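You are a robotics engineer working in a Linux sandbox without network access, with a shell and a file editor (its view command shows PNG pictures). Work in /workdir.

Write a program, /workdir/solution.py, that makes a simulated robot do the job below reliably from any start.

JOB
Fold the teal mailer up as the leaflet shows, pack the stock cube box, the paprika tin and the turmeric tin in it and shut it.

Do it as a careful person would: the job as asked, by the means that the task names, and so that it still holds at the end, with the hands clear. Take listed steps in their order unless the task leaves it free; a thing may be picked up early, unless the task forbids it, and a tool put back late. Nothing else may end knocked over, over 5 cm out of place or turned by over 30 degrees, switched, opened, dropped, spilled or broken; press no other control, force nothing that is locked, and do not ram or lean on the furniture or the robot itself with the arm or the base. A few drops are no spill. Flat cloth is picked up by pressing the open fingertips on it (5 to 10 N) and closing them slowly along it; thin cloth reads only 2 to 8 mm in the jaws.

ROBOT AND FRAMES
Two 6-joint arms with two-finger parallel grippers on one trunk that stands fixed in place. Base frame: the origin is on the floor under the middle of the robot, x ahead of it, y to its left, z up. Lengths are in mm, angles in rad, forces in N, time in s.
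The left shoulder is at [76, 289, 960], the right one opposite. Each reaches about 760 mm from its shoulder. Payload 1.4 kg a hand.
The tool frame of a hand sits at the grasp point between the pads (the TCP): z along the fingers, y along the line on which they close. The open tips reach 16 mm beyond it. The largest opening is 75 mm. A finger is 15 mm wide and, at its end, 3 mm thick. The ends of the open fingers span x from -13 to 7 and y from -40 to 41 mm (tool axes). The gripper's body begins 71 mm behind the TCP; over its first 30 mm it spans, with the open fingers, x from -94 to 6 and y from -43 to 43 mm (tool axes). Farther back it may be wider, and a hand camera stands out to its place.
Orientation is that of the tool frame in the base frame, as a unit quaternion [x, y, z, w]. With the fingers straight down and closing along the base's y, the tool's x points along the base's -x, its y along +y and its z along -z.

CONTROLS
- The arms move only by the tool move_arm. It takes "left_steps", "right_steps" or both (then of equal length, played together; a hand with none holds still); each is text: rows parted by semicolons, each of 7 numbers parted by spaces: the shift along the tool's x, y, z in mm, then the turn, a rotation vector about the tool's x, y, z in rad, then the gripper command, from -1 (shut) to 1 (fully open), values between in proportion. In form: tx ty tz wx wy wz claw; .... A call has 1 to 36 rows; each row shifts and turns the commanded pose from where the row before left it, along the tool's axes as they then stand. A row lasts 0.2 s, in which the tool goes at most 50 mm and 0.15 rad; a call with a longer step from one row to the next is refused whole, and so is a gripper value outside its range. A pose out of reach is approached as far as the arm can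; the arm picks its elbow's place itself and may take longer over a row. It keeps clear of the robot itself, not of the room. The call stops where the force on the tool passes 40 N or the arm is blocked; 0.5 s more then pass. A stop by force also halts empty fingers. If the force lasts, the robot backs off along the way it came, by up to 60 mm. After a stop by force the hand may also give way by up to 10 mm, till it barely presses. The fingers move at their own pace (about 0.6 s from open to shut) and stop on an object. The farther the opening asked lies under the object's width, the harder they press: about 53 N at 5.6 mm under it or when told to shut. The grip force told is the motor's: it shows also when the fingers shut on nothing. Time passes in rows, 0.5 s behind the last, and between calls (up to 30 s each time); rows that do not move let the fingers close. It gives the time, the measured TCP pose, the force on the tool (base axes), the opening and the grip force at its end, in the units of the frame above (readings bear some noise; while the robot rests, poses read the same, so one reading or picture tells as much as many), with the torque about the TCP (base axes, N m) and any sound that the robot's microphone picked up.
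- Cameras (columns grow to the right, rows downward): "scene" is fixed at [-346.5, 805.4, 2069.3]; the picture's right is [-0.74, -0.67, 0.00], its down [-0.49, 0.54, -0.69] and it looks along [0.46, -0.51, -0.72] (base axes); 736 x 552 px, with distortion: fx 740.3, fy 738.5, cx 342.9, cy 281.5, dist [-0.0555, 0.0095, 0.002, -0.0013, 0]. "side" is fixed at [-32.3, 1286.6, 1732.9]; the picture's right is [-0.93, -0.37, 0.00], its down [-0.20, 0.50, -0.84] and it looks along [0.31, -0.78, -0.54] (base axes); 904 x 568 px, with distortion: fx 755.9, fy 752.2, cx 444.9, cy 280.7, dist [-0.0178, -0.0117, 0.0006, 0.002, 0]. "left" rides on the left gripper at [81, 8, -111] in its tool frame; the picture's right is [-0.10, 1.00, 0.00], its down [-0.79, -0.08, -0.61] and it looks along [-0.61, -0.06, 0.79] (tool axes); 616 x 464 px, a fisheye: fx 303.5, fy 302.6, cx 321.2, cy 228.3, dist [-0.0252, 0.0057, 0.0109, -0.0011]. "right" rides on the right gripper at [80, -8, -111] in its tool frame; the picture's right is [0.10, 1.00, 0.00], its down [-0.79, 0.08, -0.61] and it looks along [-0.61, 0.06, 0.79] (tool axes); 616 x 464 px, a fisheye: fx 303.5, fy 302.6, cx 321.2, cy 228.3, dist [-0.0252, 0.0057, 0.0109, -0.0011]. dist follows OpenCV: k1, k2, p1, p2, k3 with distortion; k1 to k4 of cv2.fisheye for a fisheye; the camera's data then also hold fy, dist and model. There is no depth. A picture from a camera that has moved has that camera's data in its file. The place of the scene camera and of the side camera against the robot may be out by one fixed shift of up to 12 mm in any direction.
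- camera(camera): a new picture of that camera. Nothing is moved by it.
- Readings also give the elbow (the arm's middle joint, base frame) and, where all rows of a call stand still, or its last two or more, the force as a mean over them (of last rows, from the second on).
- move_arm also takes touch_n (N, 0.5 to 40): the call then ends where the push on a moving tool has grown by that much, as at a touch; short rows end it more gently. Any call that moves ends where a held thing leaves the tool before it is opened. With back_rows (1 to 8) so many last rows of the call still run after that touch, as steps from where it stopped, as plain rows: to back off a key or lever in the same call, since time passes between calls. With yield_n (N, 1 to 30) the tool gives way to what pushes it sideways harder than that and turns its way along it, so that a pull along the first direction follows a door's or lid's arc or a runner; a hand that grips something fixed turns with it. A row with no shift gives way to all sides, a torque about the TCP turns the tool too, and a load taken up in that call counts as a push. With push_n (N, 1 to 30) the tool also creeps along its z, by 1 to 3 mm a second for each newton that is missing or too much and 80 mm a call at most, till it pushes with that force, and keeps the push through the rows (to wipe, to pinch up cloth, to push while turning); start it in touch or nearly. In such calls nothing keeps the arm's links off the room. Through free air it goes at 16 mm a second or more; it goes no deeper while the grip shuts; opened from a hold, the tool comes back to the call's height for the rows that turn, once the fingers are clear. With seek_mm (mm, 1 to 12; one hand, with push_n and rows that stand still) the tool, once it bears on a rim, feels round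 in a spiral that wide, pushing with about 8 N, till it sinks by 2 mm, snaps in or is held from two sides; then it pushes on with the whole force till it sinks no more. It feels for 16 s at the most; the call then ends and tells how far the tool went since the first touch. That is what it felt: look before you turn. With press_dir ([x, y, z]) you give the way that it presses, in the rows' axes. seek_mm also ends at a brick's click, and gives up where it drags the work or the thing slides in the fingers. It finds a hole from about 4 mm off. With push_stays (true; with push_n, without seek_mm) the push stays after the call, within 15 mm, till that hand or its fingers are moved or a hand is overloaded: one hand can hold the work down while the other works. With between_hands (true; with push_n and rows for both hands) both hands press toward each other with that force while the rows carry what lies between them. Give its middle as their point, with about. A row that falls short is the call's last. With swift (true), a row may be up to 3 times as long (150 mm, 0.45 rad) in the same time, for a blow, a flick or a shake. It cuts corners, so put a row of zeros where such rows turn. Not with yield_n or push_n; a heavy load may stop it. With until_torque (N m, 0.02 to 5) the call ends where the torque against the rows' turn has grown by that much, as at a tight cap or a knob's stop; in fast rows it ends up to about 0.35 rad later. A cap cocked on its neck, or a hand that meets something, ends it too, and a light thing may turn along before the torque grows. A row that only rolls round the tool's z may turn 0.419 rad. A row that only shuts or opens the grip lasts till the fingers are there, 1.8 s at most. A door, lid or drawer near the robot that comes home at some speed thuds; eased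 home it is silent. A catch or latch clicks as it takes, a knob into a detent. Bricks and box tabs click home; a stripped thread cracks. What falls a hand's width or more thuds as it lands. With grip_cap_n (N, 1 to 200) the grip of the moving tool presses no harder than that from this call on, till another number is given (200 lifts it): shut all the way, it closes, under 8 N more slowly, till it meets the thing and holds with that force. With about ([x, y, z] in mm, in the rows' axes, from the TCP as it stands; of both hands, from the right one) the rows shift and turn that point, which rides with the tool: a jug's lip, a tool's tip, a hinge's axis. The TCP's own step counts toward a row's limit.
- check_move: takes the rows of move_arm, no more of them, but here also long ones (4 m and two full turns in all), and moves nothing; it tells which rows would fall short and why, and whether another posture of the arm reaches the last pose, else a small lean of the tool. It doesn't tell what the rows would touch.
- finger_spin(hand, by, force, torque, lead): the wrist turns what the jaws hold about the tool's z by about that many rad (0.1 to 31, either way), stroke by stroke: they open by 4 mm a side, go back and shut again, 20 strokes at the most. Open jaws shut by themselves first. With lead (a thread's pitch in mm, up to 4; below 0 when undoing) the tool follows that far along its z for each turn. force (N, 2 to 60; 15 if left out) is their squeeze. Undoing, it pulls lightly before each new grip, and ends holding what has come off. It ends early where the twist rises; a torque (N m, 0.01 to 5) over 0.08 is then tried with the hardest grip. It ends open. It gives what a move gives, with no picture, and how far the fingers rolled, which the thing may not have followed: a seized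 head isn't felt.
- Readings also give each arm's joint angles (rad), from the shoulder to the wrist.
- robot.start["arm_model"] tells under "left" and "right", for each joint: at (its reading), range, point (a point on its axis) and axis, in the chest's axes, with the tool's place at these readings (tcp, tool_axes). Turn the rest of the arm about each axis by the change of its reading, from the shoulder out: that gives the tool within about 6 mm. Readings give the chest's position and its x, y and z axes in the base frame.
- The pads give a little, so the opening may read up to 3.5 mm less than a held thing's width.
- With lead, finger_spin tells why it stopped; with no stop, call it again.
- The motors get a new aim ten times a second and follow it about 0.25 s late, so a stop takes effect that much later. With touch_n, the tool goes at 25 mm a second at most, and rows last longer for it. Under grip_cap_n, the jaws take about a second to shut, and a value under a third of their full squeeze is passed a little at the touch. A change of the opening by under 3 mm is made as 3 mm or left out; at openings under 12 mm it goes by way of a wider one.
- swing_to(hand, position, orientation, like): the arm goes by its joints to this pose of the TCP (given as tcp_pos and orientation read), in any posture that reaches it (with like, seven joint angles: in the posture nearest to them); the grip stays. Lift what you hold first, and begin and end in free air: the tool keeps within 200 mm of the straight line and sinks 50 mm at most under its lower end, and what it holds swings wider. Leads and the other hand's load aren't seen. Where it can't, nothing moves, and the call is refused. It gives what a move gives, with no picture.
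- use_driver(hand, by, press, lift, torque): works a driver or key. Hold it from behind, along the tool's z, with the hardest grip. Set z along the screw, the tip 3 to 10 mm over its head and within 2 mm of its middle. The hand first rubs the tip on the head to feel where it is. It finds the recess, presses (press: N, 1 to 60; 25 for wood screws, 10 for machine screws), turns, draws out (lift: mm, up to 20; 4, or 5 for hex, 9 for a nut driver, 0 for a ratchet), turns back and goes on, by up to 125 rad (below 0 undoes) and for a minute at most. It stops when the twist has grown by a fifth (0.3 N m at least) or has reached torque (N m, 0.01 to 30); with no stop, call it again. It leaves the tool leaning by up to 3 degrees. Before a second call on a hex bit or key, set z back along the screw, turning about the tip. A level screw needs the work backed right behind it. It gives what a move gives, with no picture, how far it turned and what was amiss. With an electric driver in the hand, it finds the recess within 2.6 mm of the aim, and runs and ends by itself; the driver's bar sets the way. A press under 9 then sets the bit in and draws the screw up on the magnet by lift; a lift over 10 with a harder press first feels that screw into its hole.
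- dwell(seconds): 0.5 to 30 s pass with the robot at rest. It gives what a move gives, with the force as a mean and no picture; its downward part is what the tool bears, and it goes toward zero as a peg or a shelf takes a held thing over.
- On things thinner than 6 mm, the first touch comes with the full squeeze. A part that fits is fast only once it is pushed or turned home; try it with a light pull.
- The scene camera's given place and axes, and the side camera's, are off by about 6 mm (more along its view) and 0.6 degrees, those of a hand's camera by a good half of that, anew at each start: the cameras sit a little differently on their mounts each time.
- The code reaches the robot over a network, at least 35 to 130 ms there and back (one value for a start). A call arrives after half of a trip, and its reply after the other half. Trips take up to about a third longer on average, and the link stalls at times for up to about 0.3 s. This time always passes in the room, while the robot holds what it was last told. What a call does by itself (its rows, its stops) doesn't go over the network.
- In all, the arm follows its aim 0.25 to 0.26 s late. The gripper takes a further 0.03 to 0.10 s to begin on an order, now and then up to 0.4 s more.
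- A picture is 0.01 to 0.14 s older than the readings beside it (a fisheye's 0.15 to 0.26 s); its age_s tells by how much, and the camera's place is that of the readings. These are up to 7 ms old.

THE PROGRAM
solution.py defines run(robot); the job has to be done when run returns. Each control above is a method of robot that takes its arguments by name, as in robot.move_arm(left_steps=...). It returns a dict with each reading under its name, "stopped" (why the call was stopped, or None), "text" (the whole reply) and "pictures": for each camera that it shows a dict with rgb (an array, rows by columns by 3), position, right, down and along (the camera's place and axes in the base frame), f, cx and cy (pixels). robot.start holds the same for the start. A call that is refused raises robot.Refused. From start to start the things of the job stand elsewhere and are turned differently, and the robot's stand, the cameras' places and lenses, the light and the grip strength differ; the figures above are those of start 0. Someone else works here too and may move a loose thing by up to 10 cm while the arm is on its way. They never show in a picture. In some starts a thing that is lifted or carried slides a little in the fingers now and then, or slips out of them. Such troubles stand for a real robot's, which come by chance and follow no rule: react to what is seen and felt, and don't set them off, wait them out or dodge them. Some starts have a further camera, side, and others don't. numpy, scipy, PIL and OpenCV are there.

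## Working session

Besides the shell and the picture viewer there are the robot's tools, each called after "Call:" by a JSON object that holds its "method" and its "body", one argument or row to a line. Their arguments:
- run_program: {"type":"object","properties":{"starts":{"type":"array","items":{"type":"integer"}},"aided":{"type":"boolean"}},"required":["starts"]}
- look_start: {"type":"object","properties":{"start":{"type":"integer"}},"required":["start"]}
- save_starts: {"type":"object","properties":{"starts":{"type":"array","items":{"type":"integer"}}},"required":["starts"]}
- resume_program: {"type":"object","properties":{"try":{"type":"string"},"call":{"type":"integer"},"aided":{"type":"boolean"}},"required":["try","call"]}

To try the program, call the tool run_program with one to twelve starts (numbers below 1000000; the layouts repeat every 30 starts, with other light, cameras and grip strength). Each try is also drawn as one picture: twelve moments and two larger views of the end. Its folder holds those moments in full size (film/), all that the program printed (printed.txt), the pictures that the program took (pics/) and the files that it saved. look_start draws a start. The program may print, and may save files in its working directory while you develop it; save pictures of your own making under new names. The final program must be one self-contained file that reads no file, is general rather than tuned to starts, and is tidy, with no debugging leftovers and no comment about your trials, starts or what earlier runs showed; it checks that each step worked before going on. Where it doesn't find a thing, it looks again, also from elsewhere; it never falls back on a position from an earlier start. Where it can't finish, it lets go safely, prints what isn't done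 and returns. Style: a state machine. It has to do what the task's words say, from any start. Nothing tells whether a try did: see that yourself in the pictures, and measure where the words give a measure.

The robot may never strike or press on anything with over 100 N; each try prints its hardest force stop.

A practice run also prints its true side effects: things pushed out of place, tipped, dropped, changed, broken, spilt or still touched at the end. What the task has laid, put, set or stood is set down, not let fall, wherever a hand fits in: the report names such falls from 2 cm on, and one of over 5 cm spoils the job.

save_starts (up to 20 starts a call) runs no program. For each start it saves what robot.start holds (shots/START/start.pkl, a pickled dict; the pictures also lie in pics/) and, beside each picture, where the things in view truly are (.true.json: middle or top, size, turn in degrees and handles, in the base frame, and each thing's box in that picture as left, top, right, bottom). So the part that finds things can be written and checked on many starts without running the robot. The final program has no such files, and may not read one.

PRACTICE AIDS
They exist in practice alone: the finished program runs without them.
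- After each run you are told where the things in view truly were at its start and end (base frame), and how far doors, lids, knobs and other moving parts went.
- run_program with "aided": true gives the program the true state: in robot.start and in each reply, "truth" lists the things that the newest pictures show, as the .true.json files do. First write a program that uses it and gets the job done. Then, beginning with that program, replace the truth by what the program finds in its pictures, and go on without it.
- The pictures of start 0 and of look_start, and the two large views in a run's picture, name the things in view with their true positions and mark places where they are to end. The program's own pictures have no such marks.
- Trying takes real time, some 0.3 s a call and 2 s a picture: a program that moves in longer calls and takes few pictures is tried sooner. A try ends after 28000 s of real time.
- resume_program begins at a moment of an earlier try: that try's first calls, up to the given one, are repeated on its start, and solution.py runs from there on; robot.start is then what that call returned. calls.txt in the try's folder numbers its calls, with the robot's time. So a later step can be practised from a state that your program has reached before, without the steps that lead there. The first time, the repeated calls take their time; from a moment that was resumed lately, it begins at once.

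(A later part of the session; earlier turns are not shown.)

```bash
cd /workdir; cat src/d_flat.py src/f_room.py
```

```text
HALF_OUTLINE = [(-117, 10), (-117, 95), (-114.5, 95), (-112, 127), (-99, 150), (-66, 150), (-64, 148), (-64, 97),
                (-60, 97), (-60, 157), (-56, 157), (-53, 219), (53, 219), (56, 157), (60, 157), (60, 97), (64, 97),
                (64, 148), (66, 150), (99, 150), (112, 127), (114.5, 95), (117, 95), (117, 88), (121, 88),
                (125, 101), (135, 114), (150, 126), (167, 136), (207, 136), (224, 88), (232, 88), (232, 83), (265, 83), (277, 77), (283, 63)]
OUTLINE = np.array(HALF_OUTLINE + [(u, -v) for u, v in HALF_OUTLINE[::-1]], float)
CARD = 2.5
TABLE = 740.0


def outline_points():
    points, along = [], []
    for a, b in zip(OUTLINE[:-1], OUTLINE[1:]):
        length = np.linalg.norm(b - a)
        slit = max(abs(abs(a[0]) - 62), abs(abs(b[0]) - 62)) < 3
        if length > 22 and not slit:
            t = np.arange(3, length - 2, 4)[:, None] / length
            points += list(a + t * (b - a))
            along += [(b - a) / length] * len(t)
    count = len(points)
    return np.c_[points, np.full(count, CARD)], np.c_[along, np.zeros(count)]


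def find_blank(views, yaws=range(-180, 180, 4)):
    """The place where the flat blank's shape fits the teal in some pictures best, and the share of it that is seen there."""
    teal = np.max([view.overhead(np.clip(5 * view.teal - 0.75, 0, 1), TABLE) for view in views], 0)
    seen = np.max([view.overhead(np.float32(view.light > 50), TABLE) for view in views], 0)
    found, half = [], 80
    for yaw in yaws:
        shape = np.zeros((2 * half + 1,) * 2, np.float32)
        cv2.fillPoly(shape, [np.int32(np.round((OUTLINE @ rz(yaw)[:2, :2].T)[:, ::-1] / CELL + half))], 1.0)
        score = cv2.filter2D(2 * teal - seen, -1, 2 * shape - cv2.dilate(shape, np.ones((13, 13))), borderType=cv2.BORDER_CONSTANT)
        found.append((score.max() / shape.sum(), *MAP.reshape(-1, 2)[score.argmax()], yaw))
    share, *place = max(found)
    return vec(*place), share


def camera_over_blank(view, camera, reaches=(30, 18, 9, 4, 2, 2)):
    """Refine a camera's pose in the flat blank's frame. Gives the pose, its weight and the count of edge points."""
    points, along = outline_points()
    x = np.zeros(6)
    for reach in reaches:
        guess = camera @ nudge(x)
        pixels, normals = across(view, points, along, guess)
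        inward = view.project(points - np.cross((0, 0, 1), along), guess) - pixels
        normals *= np.sign((inward * normals).sum(1))[:, None]
        where, height, _, _ = find_steps(view.teal, pixels, normals, reach)
        seen = pixels + where[:, None] * normals
        good = (height > 0.12) & (sample(view.light, seen - 3 * normals) > 0.9 * sample(view.light, seen + 3 * normals))
        if good.sum() < 30:
            return camera, None, 0

        def misfit(x):
            off = ((view.project(points[good], camera @ nudge(x)) - seen[good]) * normals[good]).sum(1)
            return np.r_[off, x[:3] / 30, x[3:] / 0.2]
        fit = least_squares(misfit, x, loss='cauchy', f_scale=max(0.6, reach / 5))
        x = fit.x
    spread = np.linalg.inv(fit.jac.T @ fit.jac) * 0.5 ** 2 + np.diag([0.3 ** 2] * 3 + [0.002 ** 2] * 3)
    return camera @ nudge(x), np.linalg.cholesky(np.linalg.inv(spread)).T, int((abs(fit.fun[:-6]) < 0.8).sum())


def frame_of(place):
    return pose(rz(place[2]), (place[0], place[1], TABLE))


def calibrate(body, shots, place):
    """Fit both arms' errors and the blank's place to pictures of the flat blank."""
    size = len(ERROR_SIZE)
    loads = [body[view.name].chain.load(view.q) for view, _, _ in shots]

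    def misfit(x):
        blank, out = frame_of(place + x[:3]), [x[3:], x[:3] / 100]
        for (view, camera, weight), load in zip(shots, loads):
            arm = body[view.name]
            errors = (x[3:3 + size] if view.name == 'left' else x[3 + size:]) * ERROR_SIZE
            D = inverse(blank @ camera) @ arm.true_pose(view.q, view.strain, errors, load) @ arm.mount
            out.append(weight @ np.r_[D[:3, 3], cv2.Rodrigues(D[:3, :3])[0].ravel()])
        return np.concatenate(out)
    fit = least_squares(misfit, np.zeros(3 + 2 * size), loss='soft_l1', f_scale=2.0, max_nfev=25)
    body['left'].errors = fit.x[3:3 + size] * ERROR_SIZE
    body['right'].errors = fit.x[3 + size:] * ERROR_SIZE
    return place + fit.x[:3], np.sqrt(np.mean(fit.fun[3 + 2 * size:] ** 2))


# ---------------------------------------------------------------- keeping clear

def block(xs, ys, zs):
    return list(product(xs, ys, zs))


def faces(corners):
    return np.unique(ConvexHull(corners).equations.round(4), axis=0)


FINGERTIP = np.array(block((-5, 6), (0, 3), (16,)), float)
FINGER = np.vstack([FINGERTIP, block((-33, 6), (0, 10), (-21,)), block((-75, 6), (0, 26), (-62,)), block((-75, 6), (0, 26), (-71,))])
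PALM = np.array(block((-94, -60, -27, 6), (-43, 0, 43), (-56, -101)), float)
CAMERA = np.array(block((74, 102), (-20, 0, 20), (-95, -138)) + block((0,), (-8, 8), (-117, -130)), float)
SOLIDS = [faces(FINGER), faces(PALM), faces(CAMERA)]
FINGER_SKIN = np.vstack([FINGER[k:k + 4] + t * (FINGER[k + 4:k + 8] - FINGER[k:k + 4]) for k in (0, 4) for t in (0.25, 0.5, 0.75, 1)])
FINGER_BALLS = np.array([(4, 1, 18, 5), (5, 10, -21, 5), (-33, 10, -17, 5), (-4, 27, -62, 5),
                         (-62, 17, -47, 6), (-93, 18, -58, 5)], float)
HAND_BALLS = np.array([(x, s * y, z, r) for s in (-1, 1) for x, y, z, r in
                       ((1, 38, -80, 4), (-93, 32, -79, 7), (-40, 42, -89, 6), (-22, 12, -86, 26), (-66, 12, -86, 26))]
                      + [(90, 0, -126, 18), (86, 0, -102, 9), (48, 0, -123, 9), (17, 0, -124, 8),
                         (-45, 0, -122, 32), (-45, 0, -157, 32)], float)
WRIST_BALLS = np.array([(17, 7, 1538, 41), (-46, 1, 1541, 36), (13, 0, 1482, 47)], float)
FOREARM_BALLS = np.array([(15, -6, 1467, 44), (31, -3, 1422, 28), (28, 0, 1390, 30), (28, 0, 1360, 31),
                          (33, -10, 1310, 34), (38, -30, 1266, 40)], float)
UPPER_BALLS = np.array([(80, 0, 960, 48), (78, 0, 1011, 48), (80, 4, 1075, 48), (86, 4, 1132, 47), (75, 28, 1237, 88)], float)
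RADII = np.concatenate([b[:, 3] for b in (UPPER_BALLS, FINGER_BALLS, FINGER_BALLS, HAND_BALLS, WRIST_BALLS, FOREARM_BALLS)])
TRUNK_FRONT, TRUNK_HIGH = 161.0, 867.0
CLEARANCE = vec(2, 8, 14, 16, 18, 18, 14, 8)
EXCUSED, REGAINED = vec(0.5, 0.5, 0.5, 0.1, 0.05, 0.05, 0.5, 0.5), vec(30, 30, 30, 40, 50, 50, 30, 30)


def on_hand(T, width, finger, body):
    """Points of both fingers and of the hand's body, for a stack of poses and openings."""
    local = np.vstack([finger, finger * (1, -1, 1), body])
    side = np.r_[np.ones(len(finger)), -np.ones(len(finger)), np.zeros(len(body))]
    return carry(T, local) + (width[:, None] * side / 2)[..., None] * T[:, None, :3, 1]


def balls(chain, q, width):
    """Centres of the balls that stand for an arm and its hand, for a stack of joint angles and openings."""
    moved = chain.links(q)
    upper, wrist, forearm = (carry(moved[link], (part[:, :3] + (0, 300, 0)) * (1, chain.side, 1))
                             for link, part in ((1, UPPER_BALLS), (3, WRIST_BALLS), (2, FOREARM_BALLS)))
    return np.concatenate([upper, on_hand(moved[5] @ chain.tool, width, FINGER_BALLS[:, :3], HAND_BALLS[:, :3]), wrist, forearm], 1)


def distances(a, b):
    squares = (a * a).sum(-1)[..., None] + (b * b).sum(-1)[..., None, :] - 2 * a @ b.swapaxes(-1, -2)
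    return np.sqrt(np.maximum(squares, 0))


def gap_between(a, b):
    return (distances(a, b) - RADII[:, None] - RADII).min((-1, -2))


def gap_to_points(T, width, points, ease):
    """The hand's distance from points; near the fingertips, which are meant to touch, it counts as more."""
    P = T[:3, :3].T @ (points - T[:3, 3]).T
    P = P[:, (np.abs(P[1]) < 85) & (np.abs(P[0]) < 125) & (P[2] < 40) & (P[2] > -165)]
    if not P.size:
        return 25.0
    Q = np.array([P[0], np.abs(P[1]) - width / 2, P[2]])
    gaps = [(F[:, :3] @ X + F[:, 3:]).max(0) for X, F in zip((Q, P, P), SOLIDS)]
    gaps[0] += np.maximum(0, ease * (1 - np.sqrt(Q[0] ** 2 + Q[1] ** 2 + (Q[2] - TIP[2]) ** 2) / 32))
    return min(g.min() for g in gaps)


def outside(a, b):
    """Signed distance from a square corner, given the distances from its two sides."""
    return np.hypot(np.maximum(a, 0), np.maximum(b, 0)) + np.minimum(np.maximum(a, b), 0)


def gap_to_trunk(centres):
    return (outside(centres[..., 0] - TRUNK_FRONT, centres[..., 2] - TRUNK_HIGH) - RADII).min(-1) - 4


class Blocked(Trouble):
    """A hand finds no way to a place."""


class Thing:
    """An upright prism: the pose of its middle, its half sizes, and a radius by which its outline is rounded out."""

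    def __init__(self, T, half, radius=0.0):
        self.T, self.half, self.radius = T, vec(*half), radius

    def at(self, T):
        return Thing(T, self.half, self.radius)

    def gap(self, points):
        d = np.abs((points - self.T[:3, 3]) @ self.T[:3, :3]) - self.half
        return outside(outside(d[..., 0], d[..., 1]) - self.radius, d[..., 2])


class Room:
    """What the arms have to keep clear of: the leaflet beyond far, the table from its edge on, and the things on it."""

    def __init__(self, body):
        self.body = body
        self.edge, self.far = 0.0, 900.0
        self.things = []

    def gaps(self, hand, T, q, width, mailers, ease):
        """For a stack of poses the margins in mm (joint limits, trunk, leaflet, table, mailer, things), and the arm's balls."""
        centres = balls(self.body[hand].chain, q, width)
        card = [min(gap_to_points(T[k], width[k], m.cloud, ease) - 1.5, (distances(centres[k, -11:], m.tall) - RADII[-11:, None]).min(initial=25))
                for k, m in enumerate(mailers)]
        skin = on_hand(T, width, np.vstack([FINGERTIP, FINGER_SKIN]), np.vstack([PALM, CAMERA]))
        things = np.min([thing.gap(skin).min(1) for thing in self.things] + [np.full(len(T), 25.0)], 0)
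        leaflet = (self.far + 0.4 * (centres[..., 2] - TABLE) - centres[..., 0] - RADII).min(1) + 5
        table = on_hand(T, width, FINGER[4:], np.vstack([PALM, CAMERA]))[..., 2].min(1) - TABLE
        return np.c_[120 * leeway(q), gap_to_trunk(centres), leaflet, table, card, things], centres

    def ordered(self, hand, steps):
        """The arm's balls at the poses that are commanded for steps, which is what the robot's own guard goes by."""
        arm = self.body[hand]
        q = arm.joints_for(np.array([step.T for step in steps]), False)
        q = q + arm.chain.torques(q, np.array([step.push for step in steps])) * (1 / STIFFNESS + FLEX)
        return balls(arm.chain, q, np.array([step.width for step in steps]))

    def standing(self, hand):
        """The balls of an arm at rest: where it is, and where it is commanded to be."""
        arm = self.body[hand]
        return balls(arm.chain, np.array([arm.aim, arm.chain.solve(arm.sent)]), np.full(2, arm.width))

    def berth(self, mailer):
        """How well the mailer lies: on the table, and clear of the leaflet and of the things that are not in it."""
        if mailer.berth is None:
            points = mailer.cloud[::2]
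            mailer.berth = min([mailer.place[0] - self.edge - 20, self.far + 8 - points[:, 0].max()] +
                               [thing.gap(points).min() for thing in self.things if not mailer.holds(thing.T[:3, 3])])
        return mailer.berth

    def margins(self, moments):
        """A row of margins for each moment, which is a mailer and the steps that one hand or both are at."""
        out, both, arms = np.full((len(moments), 16), 25.0), [len(steps) == 2 for _, steps in moments], []
        for column, hand in zip((0, 7), SIDE):
            rows = [k for k, (_, steps) in enumerate(moments) if hand in steps]
            if rows:
                steps = [moments[k][1][hand] for k in rows]
                T, width = np.array([step.T for step in steps]), np.array([step.width for step in steps])
                gaps, centres = self.gaps(hand, T, self.body[hand].joints_for(T, False), width, [moments[k][0] for k in rows], 20.0)
                orders, tips = self.ordered(hand, steps), carry(T, TIP)
                gaps[:, 1] = np.minimum(gaps[:, 1], gap_to_trunk(orders))
                pressing = (np.array([step.push[2] for step in steps]) < -4) & (tips[:, 2] < TABLE + 15)
                out[rows, column:column + 7] = np.c_[gaps, np.where(pressing, tips[:, 0] - self.edge - 4, 25)]
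                arms.append(np.array([centres, orders])[:, np.take(both, rows)])
        if any(both):
            out[both, 14] = gap_between(*arms).min(0) - 8
        out[:, 15] = [self.berth(mailer) for mailer, _ in moments]
        return out

    def best(self, build, free, first=None, tries=4, enough=5.0):
        """Choose free values, given as (usual, spread), so that the moments built from them keep clear.
        Gives a cost, the least margin and the values."""
        (usual, spread), rng = np.array(list(free.values()), float).T, np.random.default_rng(0)

        def tried(x):
            margins = self.margins(list(build(dict(zip(free, usual + spread * x)))))
            tight = np.maximum(0, 14 - margins.ravel()) / 7
            misfit = np.r_[x * np.sqrt(0.25 + x * x / 4), tight * (0.25 + 0.5 * tight) * (4 / (3 + len(margins))) ** 0.5]
            return misfit @ misfit, margins.min(), x, misfit

        def descend(x):
            now, damping, stalls = tried(x), 0.3, 0
            while now[0] > 0.3 and stalls < 2:
                before, _, x, misfit = now
                steps = rng.choice((-0.08, 0.08), len(x))
                slopes = np.array([tried(x + dx)[3] - misfit for dx in np.diag(steps)]) / steps[:, None]
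                for _ in range(4):
                    trial = tried(x - capped(np.linalg.solve(slopes @ slopes.T + damping * np.eye(len(x)), slopes @ misfit), 1.5))
                    if trial[0] < before:
                        now, damping = trial, damping / 2.5
                        break
                    damping = min(5 * damping, 100)
                stalls += now[0] > 0.96 * before
            return now
        found = descend(([(first or {}).get(key, value[0]) for key, value in free.items()] - usual) / spread)
        for _ in range(tries - 1):
            if found[0] > enough:
                found = min(found, descend(0.6 * found[2] + 0.7 * rng.normal(size=len(free))), key=lambda end: end[0])
        return found[0], found[1], dict(zip(free, usual + spread * found[2]))

    def route(self, hand, goal, width, mailer, load=0.0):
        """Poses by which a hand, with a load of some radius, gets to a goal by its joints: trees grow from both ends till they meet."""
        arm, other, rng = self.body[hand], self.standing(OTHER[hand]), np.random.default_rng(0)
        ends = np.array([arm.aim, arm.joints_for(goal)])
        sag = [end - arm.joints_for(arm.true_pose(end, np.zeros(6)), False) for end in ends]

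        def placed(q):
            return arm.true_pose(q, np.zeros(6))

        def margins(q):
            T, found = arm.stand(arm.errors) @ arm.chain.forward(q + arm.errors[:6] - np.mean(sag, 0))[0], []
            for opening in {round(width / 4) * 4, round(arm.width / 4) * 4}:
                gaps, centres = self.gaps(hand, T, q, np.full(len(q), opening), [mailer] * len(q), 0.0)
                if load:
                    gaps[:, 4] = np.minimum(gaps[:, 4], distances(T[:, :3, 3], mailer.cloud).min(1) - load)
                    gaps[:, 5] = np.min([gaps[:, 5]] + [thing.gap(T[:, :3, 3]) - load for thing in self.things], 0)
                found.append(np.c_[gaps, gap_between(centres[:, None], other) - 6])
            return np.min(found, 0)
        at_ends = margins(ends) - 2

        def reach(a, b):
            count = 1 + int(np.abs(b - a).max() / 0.05)
            for first in range(0, count, 12):
                q = a + (b - a) * np.arange(first + 1, min(first + 12, count) + 1)[:, None] / count
                eased = [least + REGAINED * np.maximum(0, np.abs(q - end).max(1)[:, None] - EXCUSED) for end, least in zip(ends, at_ends)]
                blocked = (margins(q) < np.minimum(CLEARANCE, np.minimum(*eased))).any(1)
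                if blocked.any():
                    return (first + blocked.argmax()) / count
            return 1.0
        trees, path = ([[ends[0]]], [[ends[1]]]), list(ends) if reach(*ends) == 1 else None
        for attempt in range(0 if path else 900):
            k = attempt % 2
            branch = trees[k][int(len(trees[k]) * rng.random() ** 0.6)]
            T = placed(branch[-1])
            R = between(T[:3, :3], placed(ends[1 - k])[:3, :3], rng.uniform(-0.5, 0.6))
            q = arm.joints_for(pose(R, T[:3, 3] + rng.normal(size=3) * 70 + (0, 40 * SIDE[hand], 40)))
            if len(branch) == 1 and attempt % 6 < 4:
                q = arm.joints_for(pose(T[:3, :3], T[:3, 3] + rng.normal(size=3) * 15 + rng.random(2) @ [-90 * T[:3, 2], (0, 0, 90)]))
            q = branch[-1] + reach(branch[-1], q) * (q - branch[-1])
            if np.abs(q - branch[-1]).max() > 0.08:
                trees[k].append(branch + [q])
                near = min(trees[1 - k], key=lambda way: np.linalg.norm(way[-1] - q))
                if reach(q, near[-1]) == 1:
                    path = (branch + [q] + near[::-1])[::1 - 2 * k]
                    break
        if path is None:
            raise Blocked(f'no clear way for the {hand} hand')
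        vias, i = [], 0
        while i < len(path) - 1:
            i = next(n for n in range(len(path) - 1, i, -1) if n == i + 1 or reach(path[i], path[n]) == 1)
            vias.append(placed(path[i]))
        return vias[:-1] + [goal]
```

```bash
cd /workdir; cat src/g_hands.py
```

```text
# ---------------------------------------------------------------- working with the hands

UP = vec(0, 0, 1)
LEVEL = vec(1, 1, 0)
HOLDING = 14.0
GRIP = 25.0
EASY, UNEASY, WORTH_MOVING, TIGHTEST = 5.0, 16.0, 7.0, -7.0


class Misplaced(Exception):
    """The mailer lies badly for a step. The argument is a better place."""


class Moved(Trouble):
    """Something is no longer where it was seen."""


def attitude(mailer, heading, back, left):
    """A hand that points down, is turned by a heading and then leans to the mailer's back and left."""
    return mailer.frame[:3, :3] @ turn(np.radians([-left, back, 0])) @ rz(heading) @ DOWN


def touching(R, point, towards, width=0.0, finger=0):
    """The pose in which the shut tips, or the tip of one finger (+1 or -1), bear on a point from a direction."""
    corners = FINGERTIP + (0, width / 2, 0)
    corners = (corners * (1, finger, 1) if finger else np.vstack([corners, corners * (1, -1, 1)])) @ R.T
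    middle = corners.mean(0)
    return pose(R, point - middle - towards * ((corners - middle) @ towards).max())


def beneath(T, mailer, name):
    """The pose of a shut hand, lowered away from a panel till the panel's edge just lies on the fingers."""
    points = carry(mailer.fold(name), COVERS[name] - (0, 0, 1.5))
    for _ in range(12):
        gap = gap_to_points(T, 0.0, points, 0.0)
        if gap > -0.3:
            break
        T = shifted(T, 1.1 * gap * mailer.inward(name))
    return T


def edgewise(lean, facing):
    """A hand that points along a panel's -u, turned in the panel's plane, with a finger on either face."""
    return rz(lean) @ np.array([[0, 0, -1], [-facing, 0, 0], [0, facing, 0]])


def astride(mailer, name, r, along, lean, tilt, facing, gap, push=(0, 0, 0)):
    """The step that has one fingertip on a folding panel, r from its crease, and the other a gap behind its parent."""
    parent, hinge, _ = PANELS[name]
    F, point = mailer.fold(parent) @ hinge, carry(mailer.fold(name) @ hinge, (r, along, -1.5))
    R = F[:3, :3] @ ry(lean) @ edgewise(0, facing) @ ry(-tilt)
    width = np.clip(((point - F[:3, 3]) @ F[:3, 2] + 1.5 + gap) / cosd(lean), 0, 75)
    return Step(touching(R, point, mailer.inward(name), width, facing), push, width, facing * width / 2)


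def lowest(T, width):
    """The height of the lowest corner of the fingertips."""
    corners = FINGERTIP + (0, width / 2, 0)
    return carry(T, np.vstack([corners, corners * (1, -1, 1)]))[:, 2].min()


def shifted(T, by):
    return pose(p=by) @ T


def about(T, axis, degrees):
    """The turn about an axis through the origin of a pose."""
    return pose(turn(np.radians(degrees) * axis), T[:3, 3]) @ pose(p=-T[:3, 3])


def drawn_back(T, mm):
    return T @ pose(p=(0, 0, -mm))


def holder(hand, heading, back, out, spread=(35, 15, 15)):
    """Free values for the attitude of a hand that holds something down."""
    s = SIDE[hand]
    return dict(zip(('hold heading', 'hold back', 'hold left'), zip((s * heading, back, s * out), spread)))


def holding(m, p, u, v, w=3.0):
    """Steps that bring the shut tips down on a spot: above it, just over it, and pressing."""
    T = touching(attitude(m, p['hold heading'], p['hold back'], p['hold left']), m.spot('floor', u, v, w), -UP)
    return [Step(shifted(drawn_back(T, 50), 8 * UP), width=0.0), Step(shifted(T, 4 * UP), width=0.0, speed=70),
            Step(T, -HOLDING * UP, width=0.0, speed=25)]


def on_floor(m, p, v):
    return holding(m, p, np.clip(p['hold u'], -42, 42), np.clip(v, -76, 76))


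def by_flap(hand, facing, p, mailers):
    """Steps of a hand that takes the flap: clear of it, holding it in each pose of the mailer, and clear again."""
    grip = pose(edgewise(SIDE[hand] * p['grip lean'], facing), (261, SIDE[hand] * p['grip v'], 1.5))
    poses = [m.fold('flap') @ grip for m in mailers]
    return [Step(T, width=width) for T, width in zip([drawn_back(poses[0], 55), *poses, drawn_back(poses[-1], 55)],
                                                     [56.0, 56.0] + [0.0] * (len(poses) - 2) + [56.0, 56.0])]


class Script:
    """The path of a working hand by phases, each a list of (mailer, step), and the steps of the hand that holds."""

    def __init__(self, hand, hold, inward, bearing, outward, alone=(), finish=()):
        self.hand, self.hold, self.alone, self.finish = hand, hold, alone, finish
        self.inward, self.bearing, self.outward = inward, bearing, outward

    def __iter__(self):
        path = [*self.inward, *self.bearing, *self.finish, *self.outward]
        for k, (m, step) in enumerate(path):
            yield m, {self.hand: step, **({OTHER[self.hand]: self.hold[2 * (0 < k < len(path) - 1)]} if self.hold else {})}
        for m, step in self.alone:
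            yield m, {self.hand: step}


class Hands:
    """Planned moves of the two hands round the mailer."""

    def __init__(self, body):
        self.body, self.room, self.mailer = body, Room(body), None
        self.go, self.may_move = body.move, True

    def follow(self, hand, vias, width):
        self.go({hand: [Step(T, width=width) for T in vias + vias[-1:]]}, speed=170, spin=0.6, by_joints=True, grip_cap_n=GRIP)

    def travel(self, hand, goal, width):
        vias = self.room.route(hand, goal, width, self.mailer)
        self.follow(hand, vias, width)
        return vias

    def rest(self, hand):
        s = SIDE[hand]
        place = vec(290, s * max(s * self.mailer.place[1] + 270, 230), 950)
        return self.travel(hand, pose(rz(-45 * s) @ ry(-5) @ DOWN, place), 0.0)

    def in_way(self, hand, steps):
        """How near the other arm stands to where these steps take a hand."""
        return gap_between(self.room.ordered(hand, steps), self.room.standing(OTHER[hand])[1]).min()

    def arrive(self, goals):
        """Take hands to their steps, first the one whose place is free."""
        order = sorted(goals, key=lambda hand: -min(self.in_way(hand, [goals[hand]]), 40))
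        if self.in_way(order[0], [goals[order[0]]]) < 14:
            self.rest(OTHER[order[0]])
        for hand in order:
            try:
                self.travel(hand, goals[hand].T, goals[hand].width)
            except Blocked:
                self.rest(OTHER[hand])
                self.travel(hand, goals[hand].T, goals[hand].width)
                if hand != order[0]:
                    self.travel(order[0], goals[order[0]].T, goals[order[0]].width)

    def make_room(self, hand, steps):
        if self.in_way(hand, steps) < 25:
            self.rest(OTHER[hand])

    def back_off(self):
        """Let go of whatever card the fingers hold, and draw both hands back along their fingers."""
        for hand in sorted(SIDE, key=lambda hand: -self.body[hand].push[2]):
            arm = self.body[hand]
            arm.rebase()
            T, width = arm.now, min(75.0, arm.width + 20) * (arm.width > 1.2)
            if gap_to_points(T, arm.width, np.vstack([self.mailer.cloud, T[:3, 3] * LEVEL + TABLE * UP]), 0.0) < 22:
                for out, up in ((70, 15), (45, 5), (0, 45), (20, 0)):
                    try:
                        self.go({hand: [Step(T, width=width)] * 3 + [Step(shifted(drawn_back(T, out), up * UP))]}, speed=60)
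                        break
                    except Trouble:
                        T = arm.now

    def plan(self, ways, home=None):
        """The best of several ways, each a builder of moments with its free values. Near home the step is easiest."""
        m = self.mailer

        def search(placing, first=None):
            found = []
            for build, free in ways:
                def made(p):
                    return build(m.moved([p[key] for key in placing]) if placing else m, p)
                cost, margin, p = self.room.best(made, {**free, **placing}, first)
                found.append((cost, margin, p, made(p)))
                if cost < EASY:
                    break
            return min(found, key=lambda way: way[0])
        cost, margin, p, moments = search({})
        self.moments = list(moments)
        self.note(f'plan {cost:.1f} m{margin:.1f} ' + ' '.join(f'{v:.0f}' for v in p.values()))
        if home is not None and self.may_move and cost > UNEASY:
            placing = dict(zip(('x', 'y', 'yaw'), zip(home, (60, 120, 30))))
            there = search(placing)
            if there[0] > 2 * EASY:
                there = min(there, search(placing, dict(zip(placing, m.place))), key=lambda way: way[0])
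            self.note(f'plan there {there[0]:.1f} m{there[1]:.1f} ' + ' '.join(f'{v:.0f}' for v in there[2].values()))
            if 1.2 * there[0] + WORTH_MOVING < cost:
                raise Misplaced(vec(*(there[2][key] for key in placing)))
        if margin < TIGHTEST:
            raise Trouble('there is no room for the hands')
        return moments

    def confirm(self, hands):
        pass

    def take(self, hand, T):
        self.go({hand: [Step(T), *[Step(T, width=w) for w in (40, 25, 12, 0, 0, 0)]]}, speed=70)
        self.note(f'took w{self.body[hand].width:.1f}')
        if not 1.0 < self.body[hand].width < 6:
            raise Trouble('the fingers did not shut on the card')

    def release(self, hand, at, above):
        self.go({hand: [Step(at), Step(at), *[Step(at, width=w) for w in (15, 40, 56, 56)], Step(above, speed=90)]}, speed=30, spin=0.2)

    def carry_to(self, place):
        """Take the mailer by its flap to another place, or as far towards it as one hand can."""
        m, grip = self.mailer, {'grip lean': (25, 25), 'grip v': (15, 22)}

        def way(hand, facing, goal):
            def build(m, p):
                m = m.bent({}, ('flap',))
                stops = [m, *(m.moved(m.place + t * (goal - m.place), 8) for t in (0, 0.33, 0.67, 1)), m.moved(goal)]
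                return [(stop, {hand: step}) for stop, step in zip(stops[:1] + stops + stops[-1:], by_flap(hand, facing, p, stops))]
            return build, grip
        hands = sorted(SIDE, key=lambda hand: -SIDE[hand] * (m.place[1] + place[1]))
        moments = self.plan_towards(place, lambda goal: [way(hand, facing * SIDE[hand], goal) for facing in (1, -1) for hand in hands])
        hand, steps = next(iter(moments[0][1])), [step for _, steps in moments for step in steps.values()]
        self.make_room(hand, steps)
        self.arrive({hand: steps[0]})
        self.confirm([hand])
        self.take(hand, steps[1].T)
        self.go({hand: steps[2:-2]}, speed=60, spin=0.25)
        self.note('carried')
        self.release(hand, steps[-2].T, steps[-1].T)
        self.mailer = Mailer(moments[-1][0].place, m.angles)

    def plan_towards(self, place, ways):
        for share in (1, 0.6, 0.3):
            try:
                moments = self.plan(ways(self.mailer.place + share * (place - self.mailer.place)))
            except Trouble:
                continue
            if self.room.margins(moments).min() > -2 or share < 0.5:
                return moments
        raise Trouble('the mailer cannot be moved')

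    def fold(self, script, finish):
        """One hand holds the mailer; the other goes in, bears on the card, dwells and comes out.
        For a last stretch that the bearing hand does alone, the holding hand steps out of the card's way."""
        hand, other, down, alone, outward = script.hand, OTHER[script.hand], script.hold, script.alone, script.outward
        inward, bearing = script.inward, script.bearing
        self.arrive({other: down[0], hand: inward[0][1]})
        self.confirm([hand, other])
        self.go({other: down[1:]})
        table = self.enter(hand, [step for _, step in inward[1:]])
        slid, reached = self.bear(hand, [step.changed(table) for _, step in inward[-1:] + bearing], down[2])
        down, alone = [step.changed(slid) for step in down], [step.changed(slid) for _, step in alone]
        if reached < len(bearing) - 1.5:
            way_in = (inward[:1] + bearing)[int(reached)::-1]
            alone, outward = [], [(m, Step(step.T, width=step.width)) for m, step in way_in]
            finish = 0.5
        if alone:
            self.mailer = Mailer(self.mailer.place + slid, bearing[-1][0].angles)
            self.go({hand: alone[0]})
            self.go({other: down[1::-1]})
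            self.note('let go')
            vias = self.rest(other)
            self.bear(hand, alone)
        if callable(finish):
            slid = finish(hand, down[2]) - bearing[-1][1].tip()
        else:
            self.body.dwell(finish)
        self.note('held')
        if alone:
            self.bear(hand, [step.changed(force=-0.7 * step.push[:3]) for step in alone[::-1]])
            self.follow(other, vias[-2::-1] + [down[0].T], 0.0)
            self.go({other: down[1:]})
            self.note('back')
        self.go({hand: [step.changed(slid) for _, step in outward], other: down[2]}, speed=70)
        self.go({other: down[1::-1]})
        self.mailer = Mailer(outward[-1][0].place + slid * LEVEL, outward[-1][0].angles)

    def fold_alone(self, script, seconds):
        """One hand goes in, bears on the card, dwells and comes out; the mailer's own footing takes the load."""
        hand = script.hand
        self.make_room(hand, [steps[hand] for _, steps in script])
        self.arrive({hand: script.inward[0][1]})
        self.confirm([hand])
        self.go({hand: [step for _, step in script.inward[1:]]}, speed=60)
        self.bear(hand, [step for _, step in script.inward[-1:] + script.bearing])
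        self.body.dwell(seconds)
        self.note('held')
        self.go({hand: [step for _, step in script.outward]}, speed=60)
        self.mailer = Mailer(self.mailer.place, script.outward[-1][0].angles)

    def bear(self, hand, steps, hold=None):
        """Follow steps against the card's spring, pushing harder where the hand lags. Gives how far the mailer slid and the hand got."""
        arm, holder, last = self.body[hand], self.body[OTHER[hand]], len(steps) - 1
        pin, slid, extra, done, way, weight = hold and hold.tip(holder.now), np.zeros(3), np.zeros(3), 0.0, np.zeros(3), 0.0
        for _ in range(last + 6):
            aim = min(done + 1, last)
            k = min(int(aim - 1e-6), last - 1)
            stride = steps[k + 1].tip() - steps[k].tip()
            length = max(np.linalg.norm(stride), 1.0)
            extra, way = turn(np.cross(way, stride / length)) @ extra, stride / length
            step = steps[k].towards(steps[k + 1], aim - k).changed(slid, extra)
            weight = np.clip(weight + 0.6 * (holder.force[2] - HOLDING - 1), -5, 8)
            counter = capped(-0.4 * step.push[:3] * LEVEL - 0.15 * slid, 0.25 * HOLDING) + weight * UP
            self.go({hand: step, OTHER[hand]: hold.changed(force=counter)} if hold else {hand: step}, speed=60)
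            moved = (hold.tip(holder.now) - pin) * LEVEL if hold else slid
            lag, slid = step.tip() - step.tip(arm.now) + moved - slid, moved
            self.note(f'{aim:.1f} lag{np.round(self.mailer.frame[:3, :3].T @ lag)} P{np.round(self.mailer.frame[:3, :3].T @ step.push[:3])} H{holder.force[2]:.0f} s{np.linalg.norm(slid):.0f}' + (f' w{arm.width:.0f}/{step.width:.0f}' if 0 < step.width < 75 else ''))
            done = aim - np.clip((lag @ way - 4) / length, 0, 0.8)
            extra = capped(0.85 * extra + 0.13 * lag, 7.0)
            if aim == last and lag @ way < 3:
                break
        return slid, done

    def enter(self, hand, steps):
        """Go in. A step that dips under the table's top feels its height; the steps after it skim over that."""
        arm, table, trim = self.body[hand], None, 0.0
        for step in steps:
            depth = TABLE - lowest(step.T, step.width)
            self.go({hand: step.changed(((table or 0.0) + trim) * UP)}, speed=50)
            height = lowest(arm.now, step.width) - TABLE
            if table is not None:
                self.note(f'enter h{height - table:.1f} table {table:.1f} off{np.round(self.mailer.frame[:3, :3].T @ (step.tip(arm.now) - step.tip()))} F{arm.force[2]:.0f}')
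            if depth > 1:
                table = height
            elif table is not None:
                trim = np.clip(trim - 0.7 * (height - table + depth), -2, 2)
        return (table or 0.0) * UP

    def note(self, tag):
        pass
```

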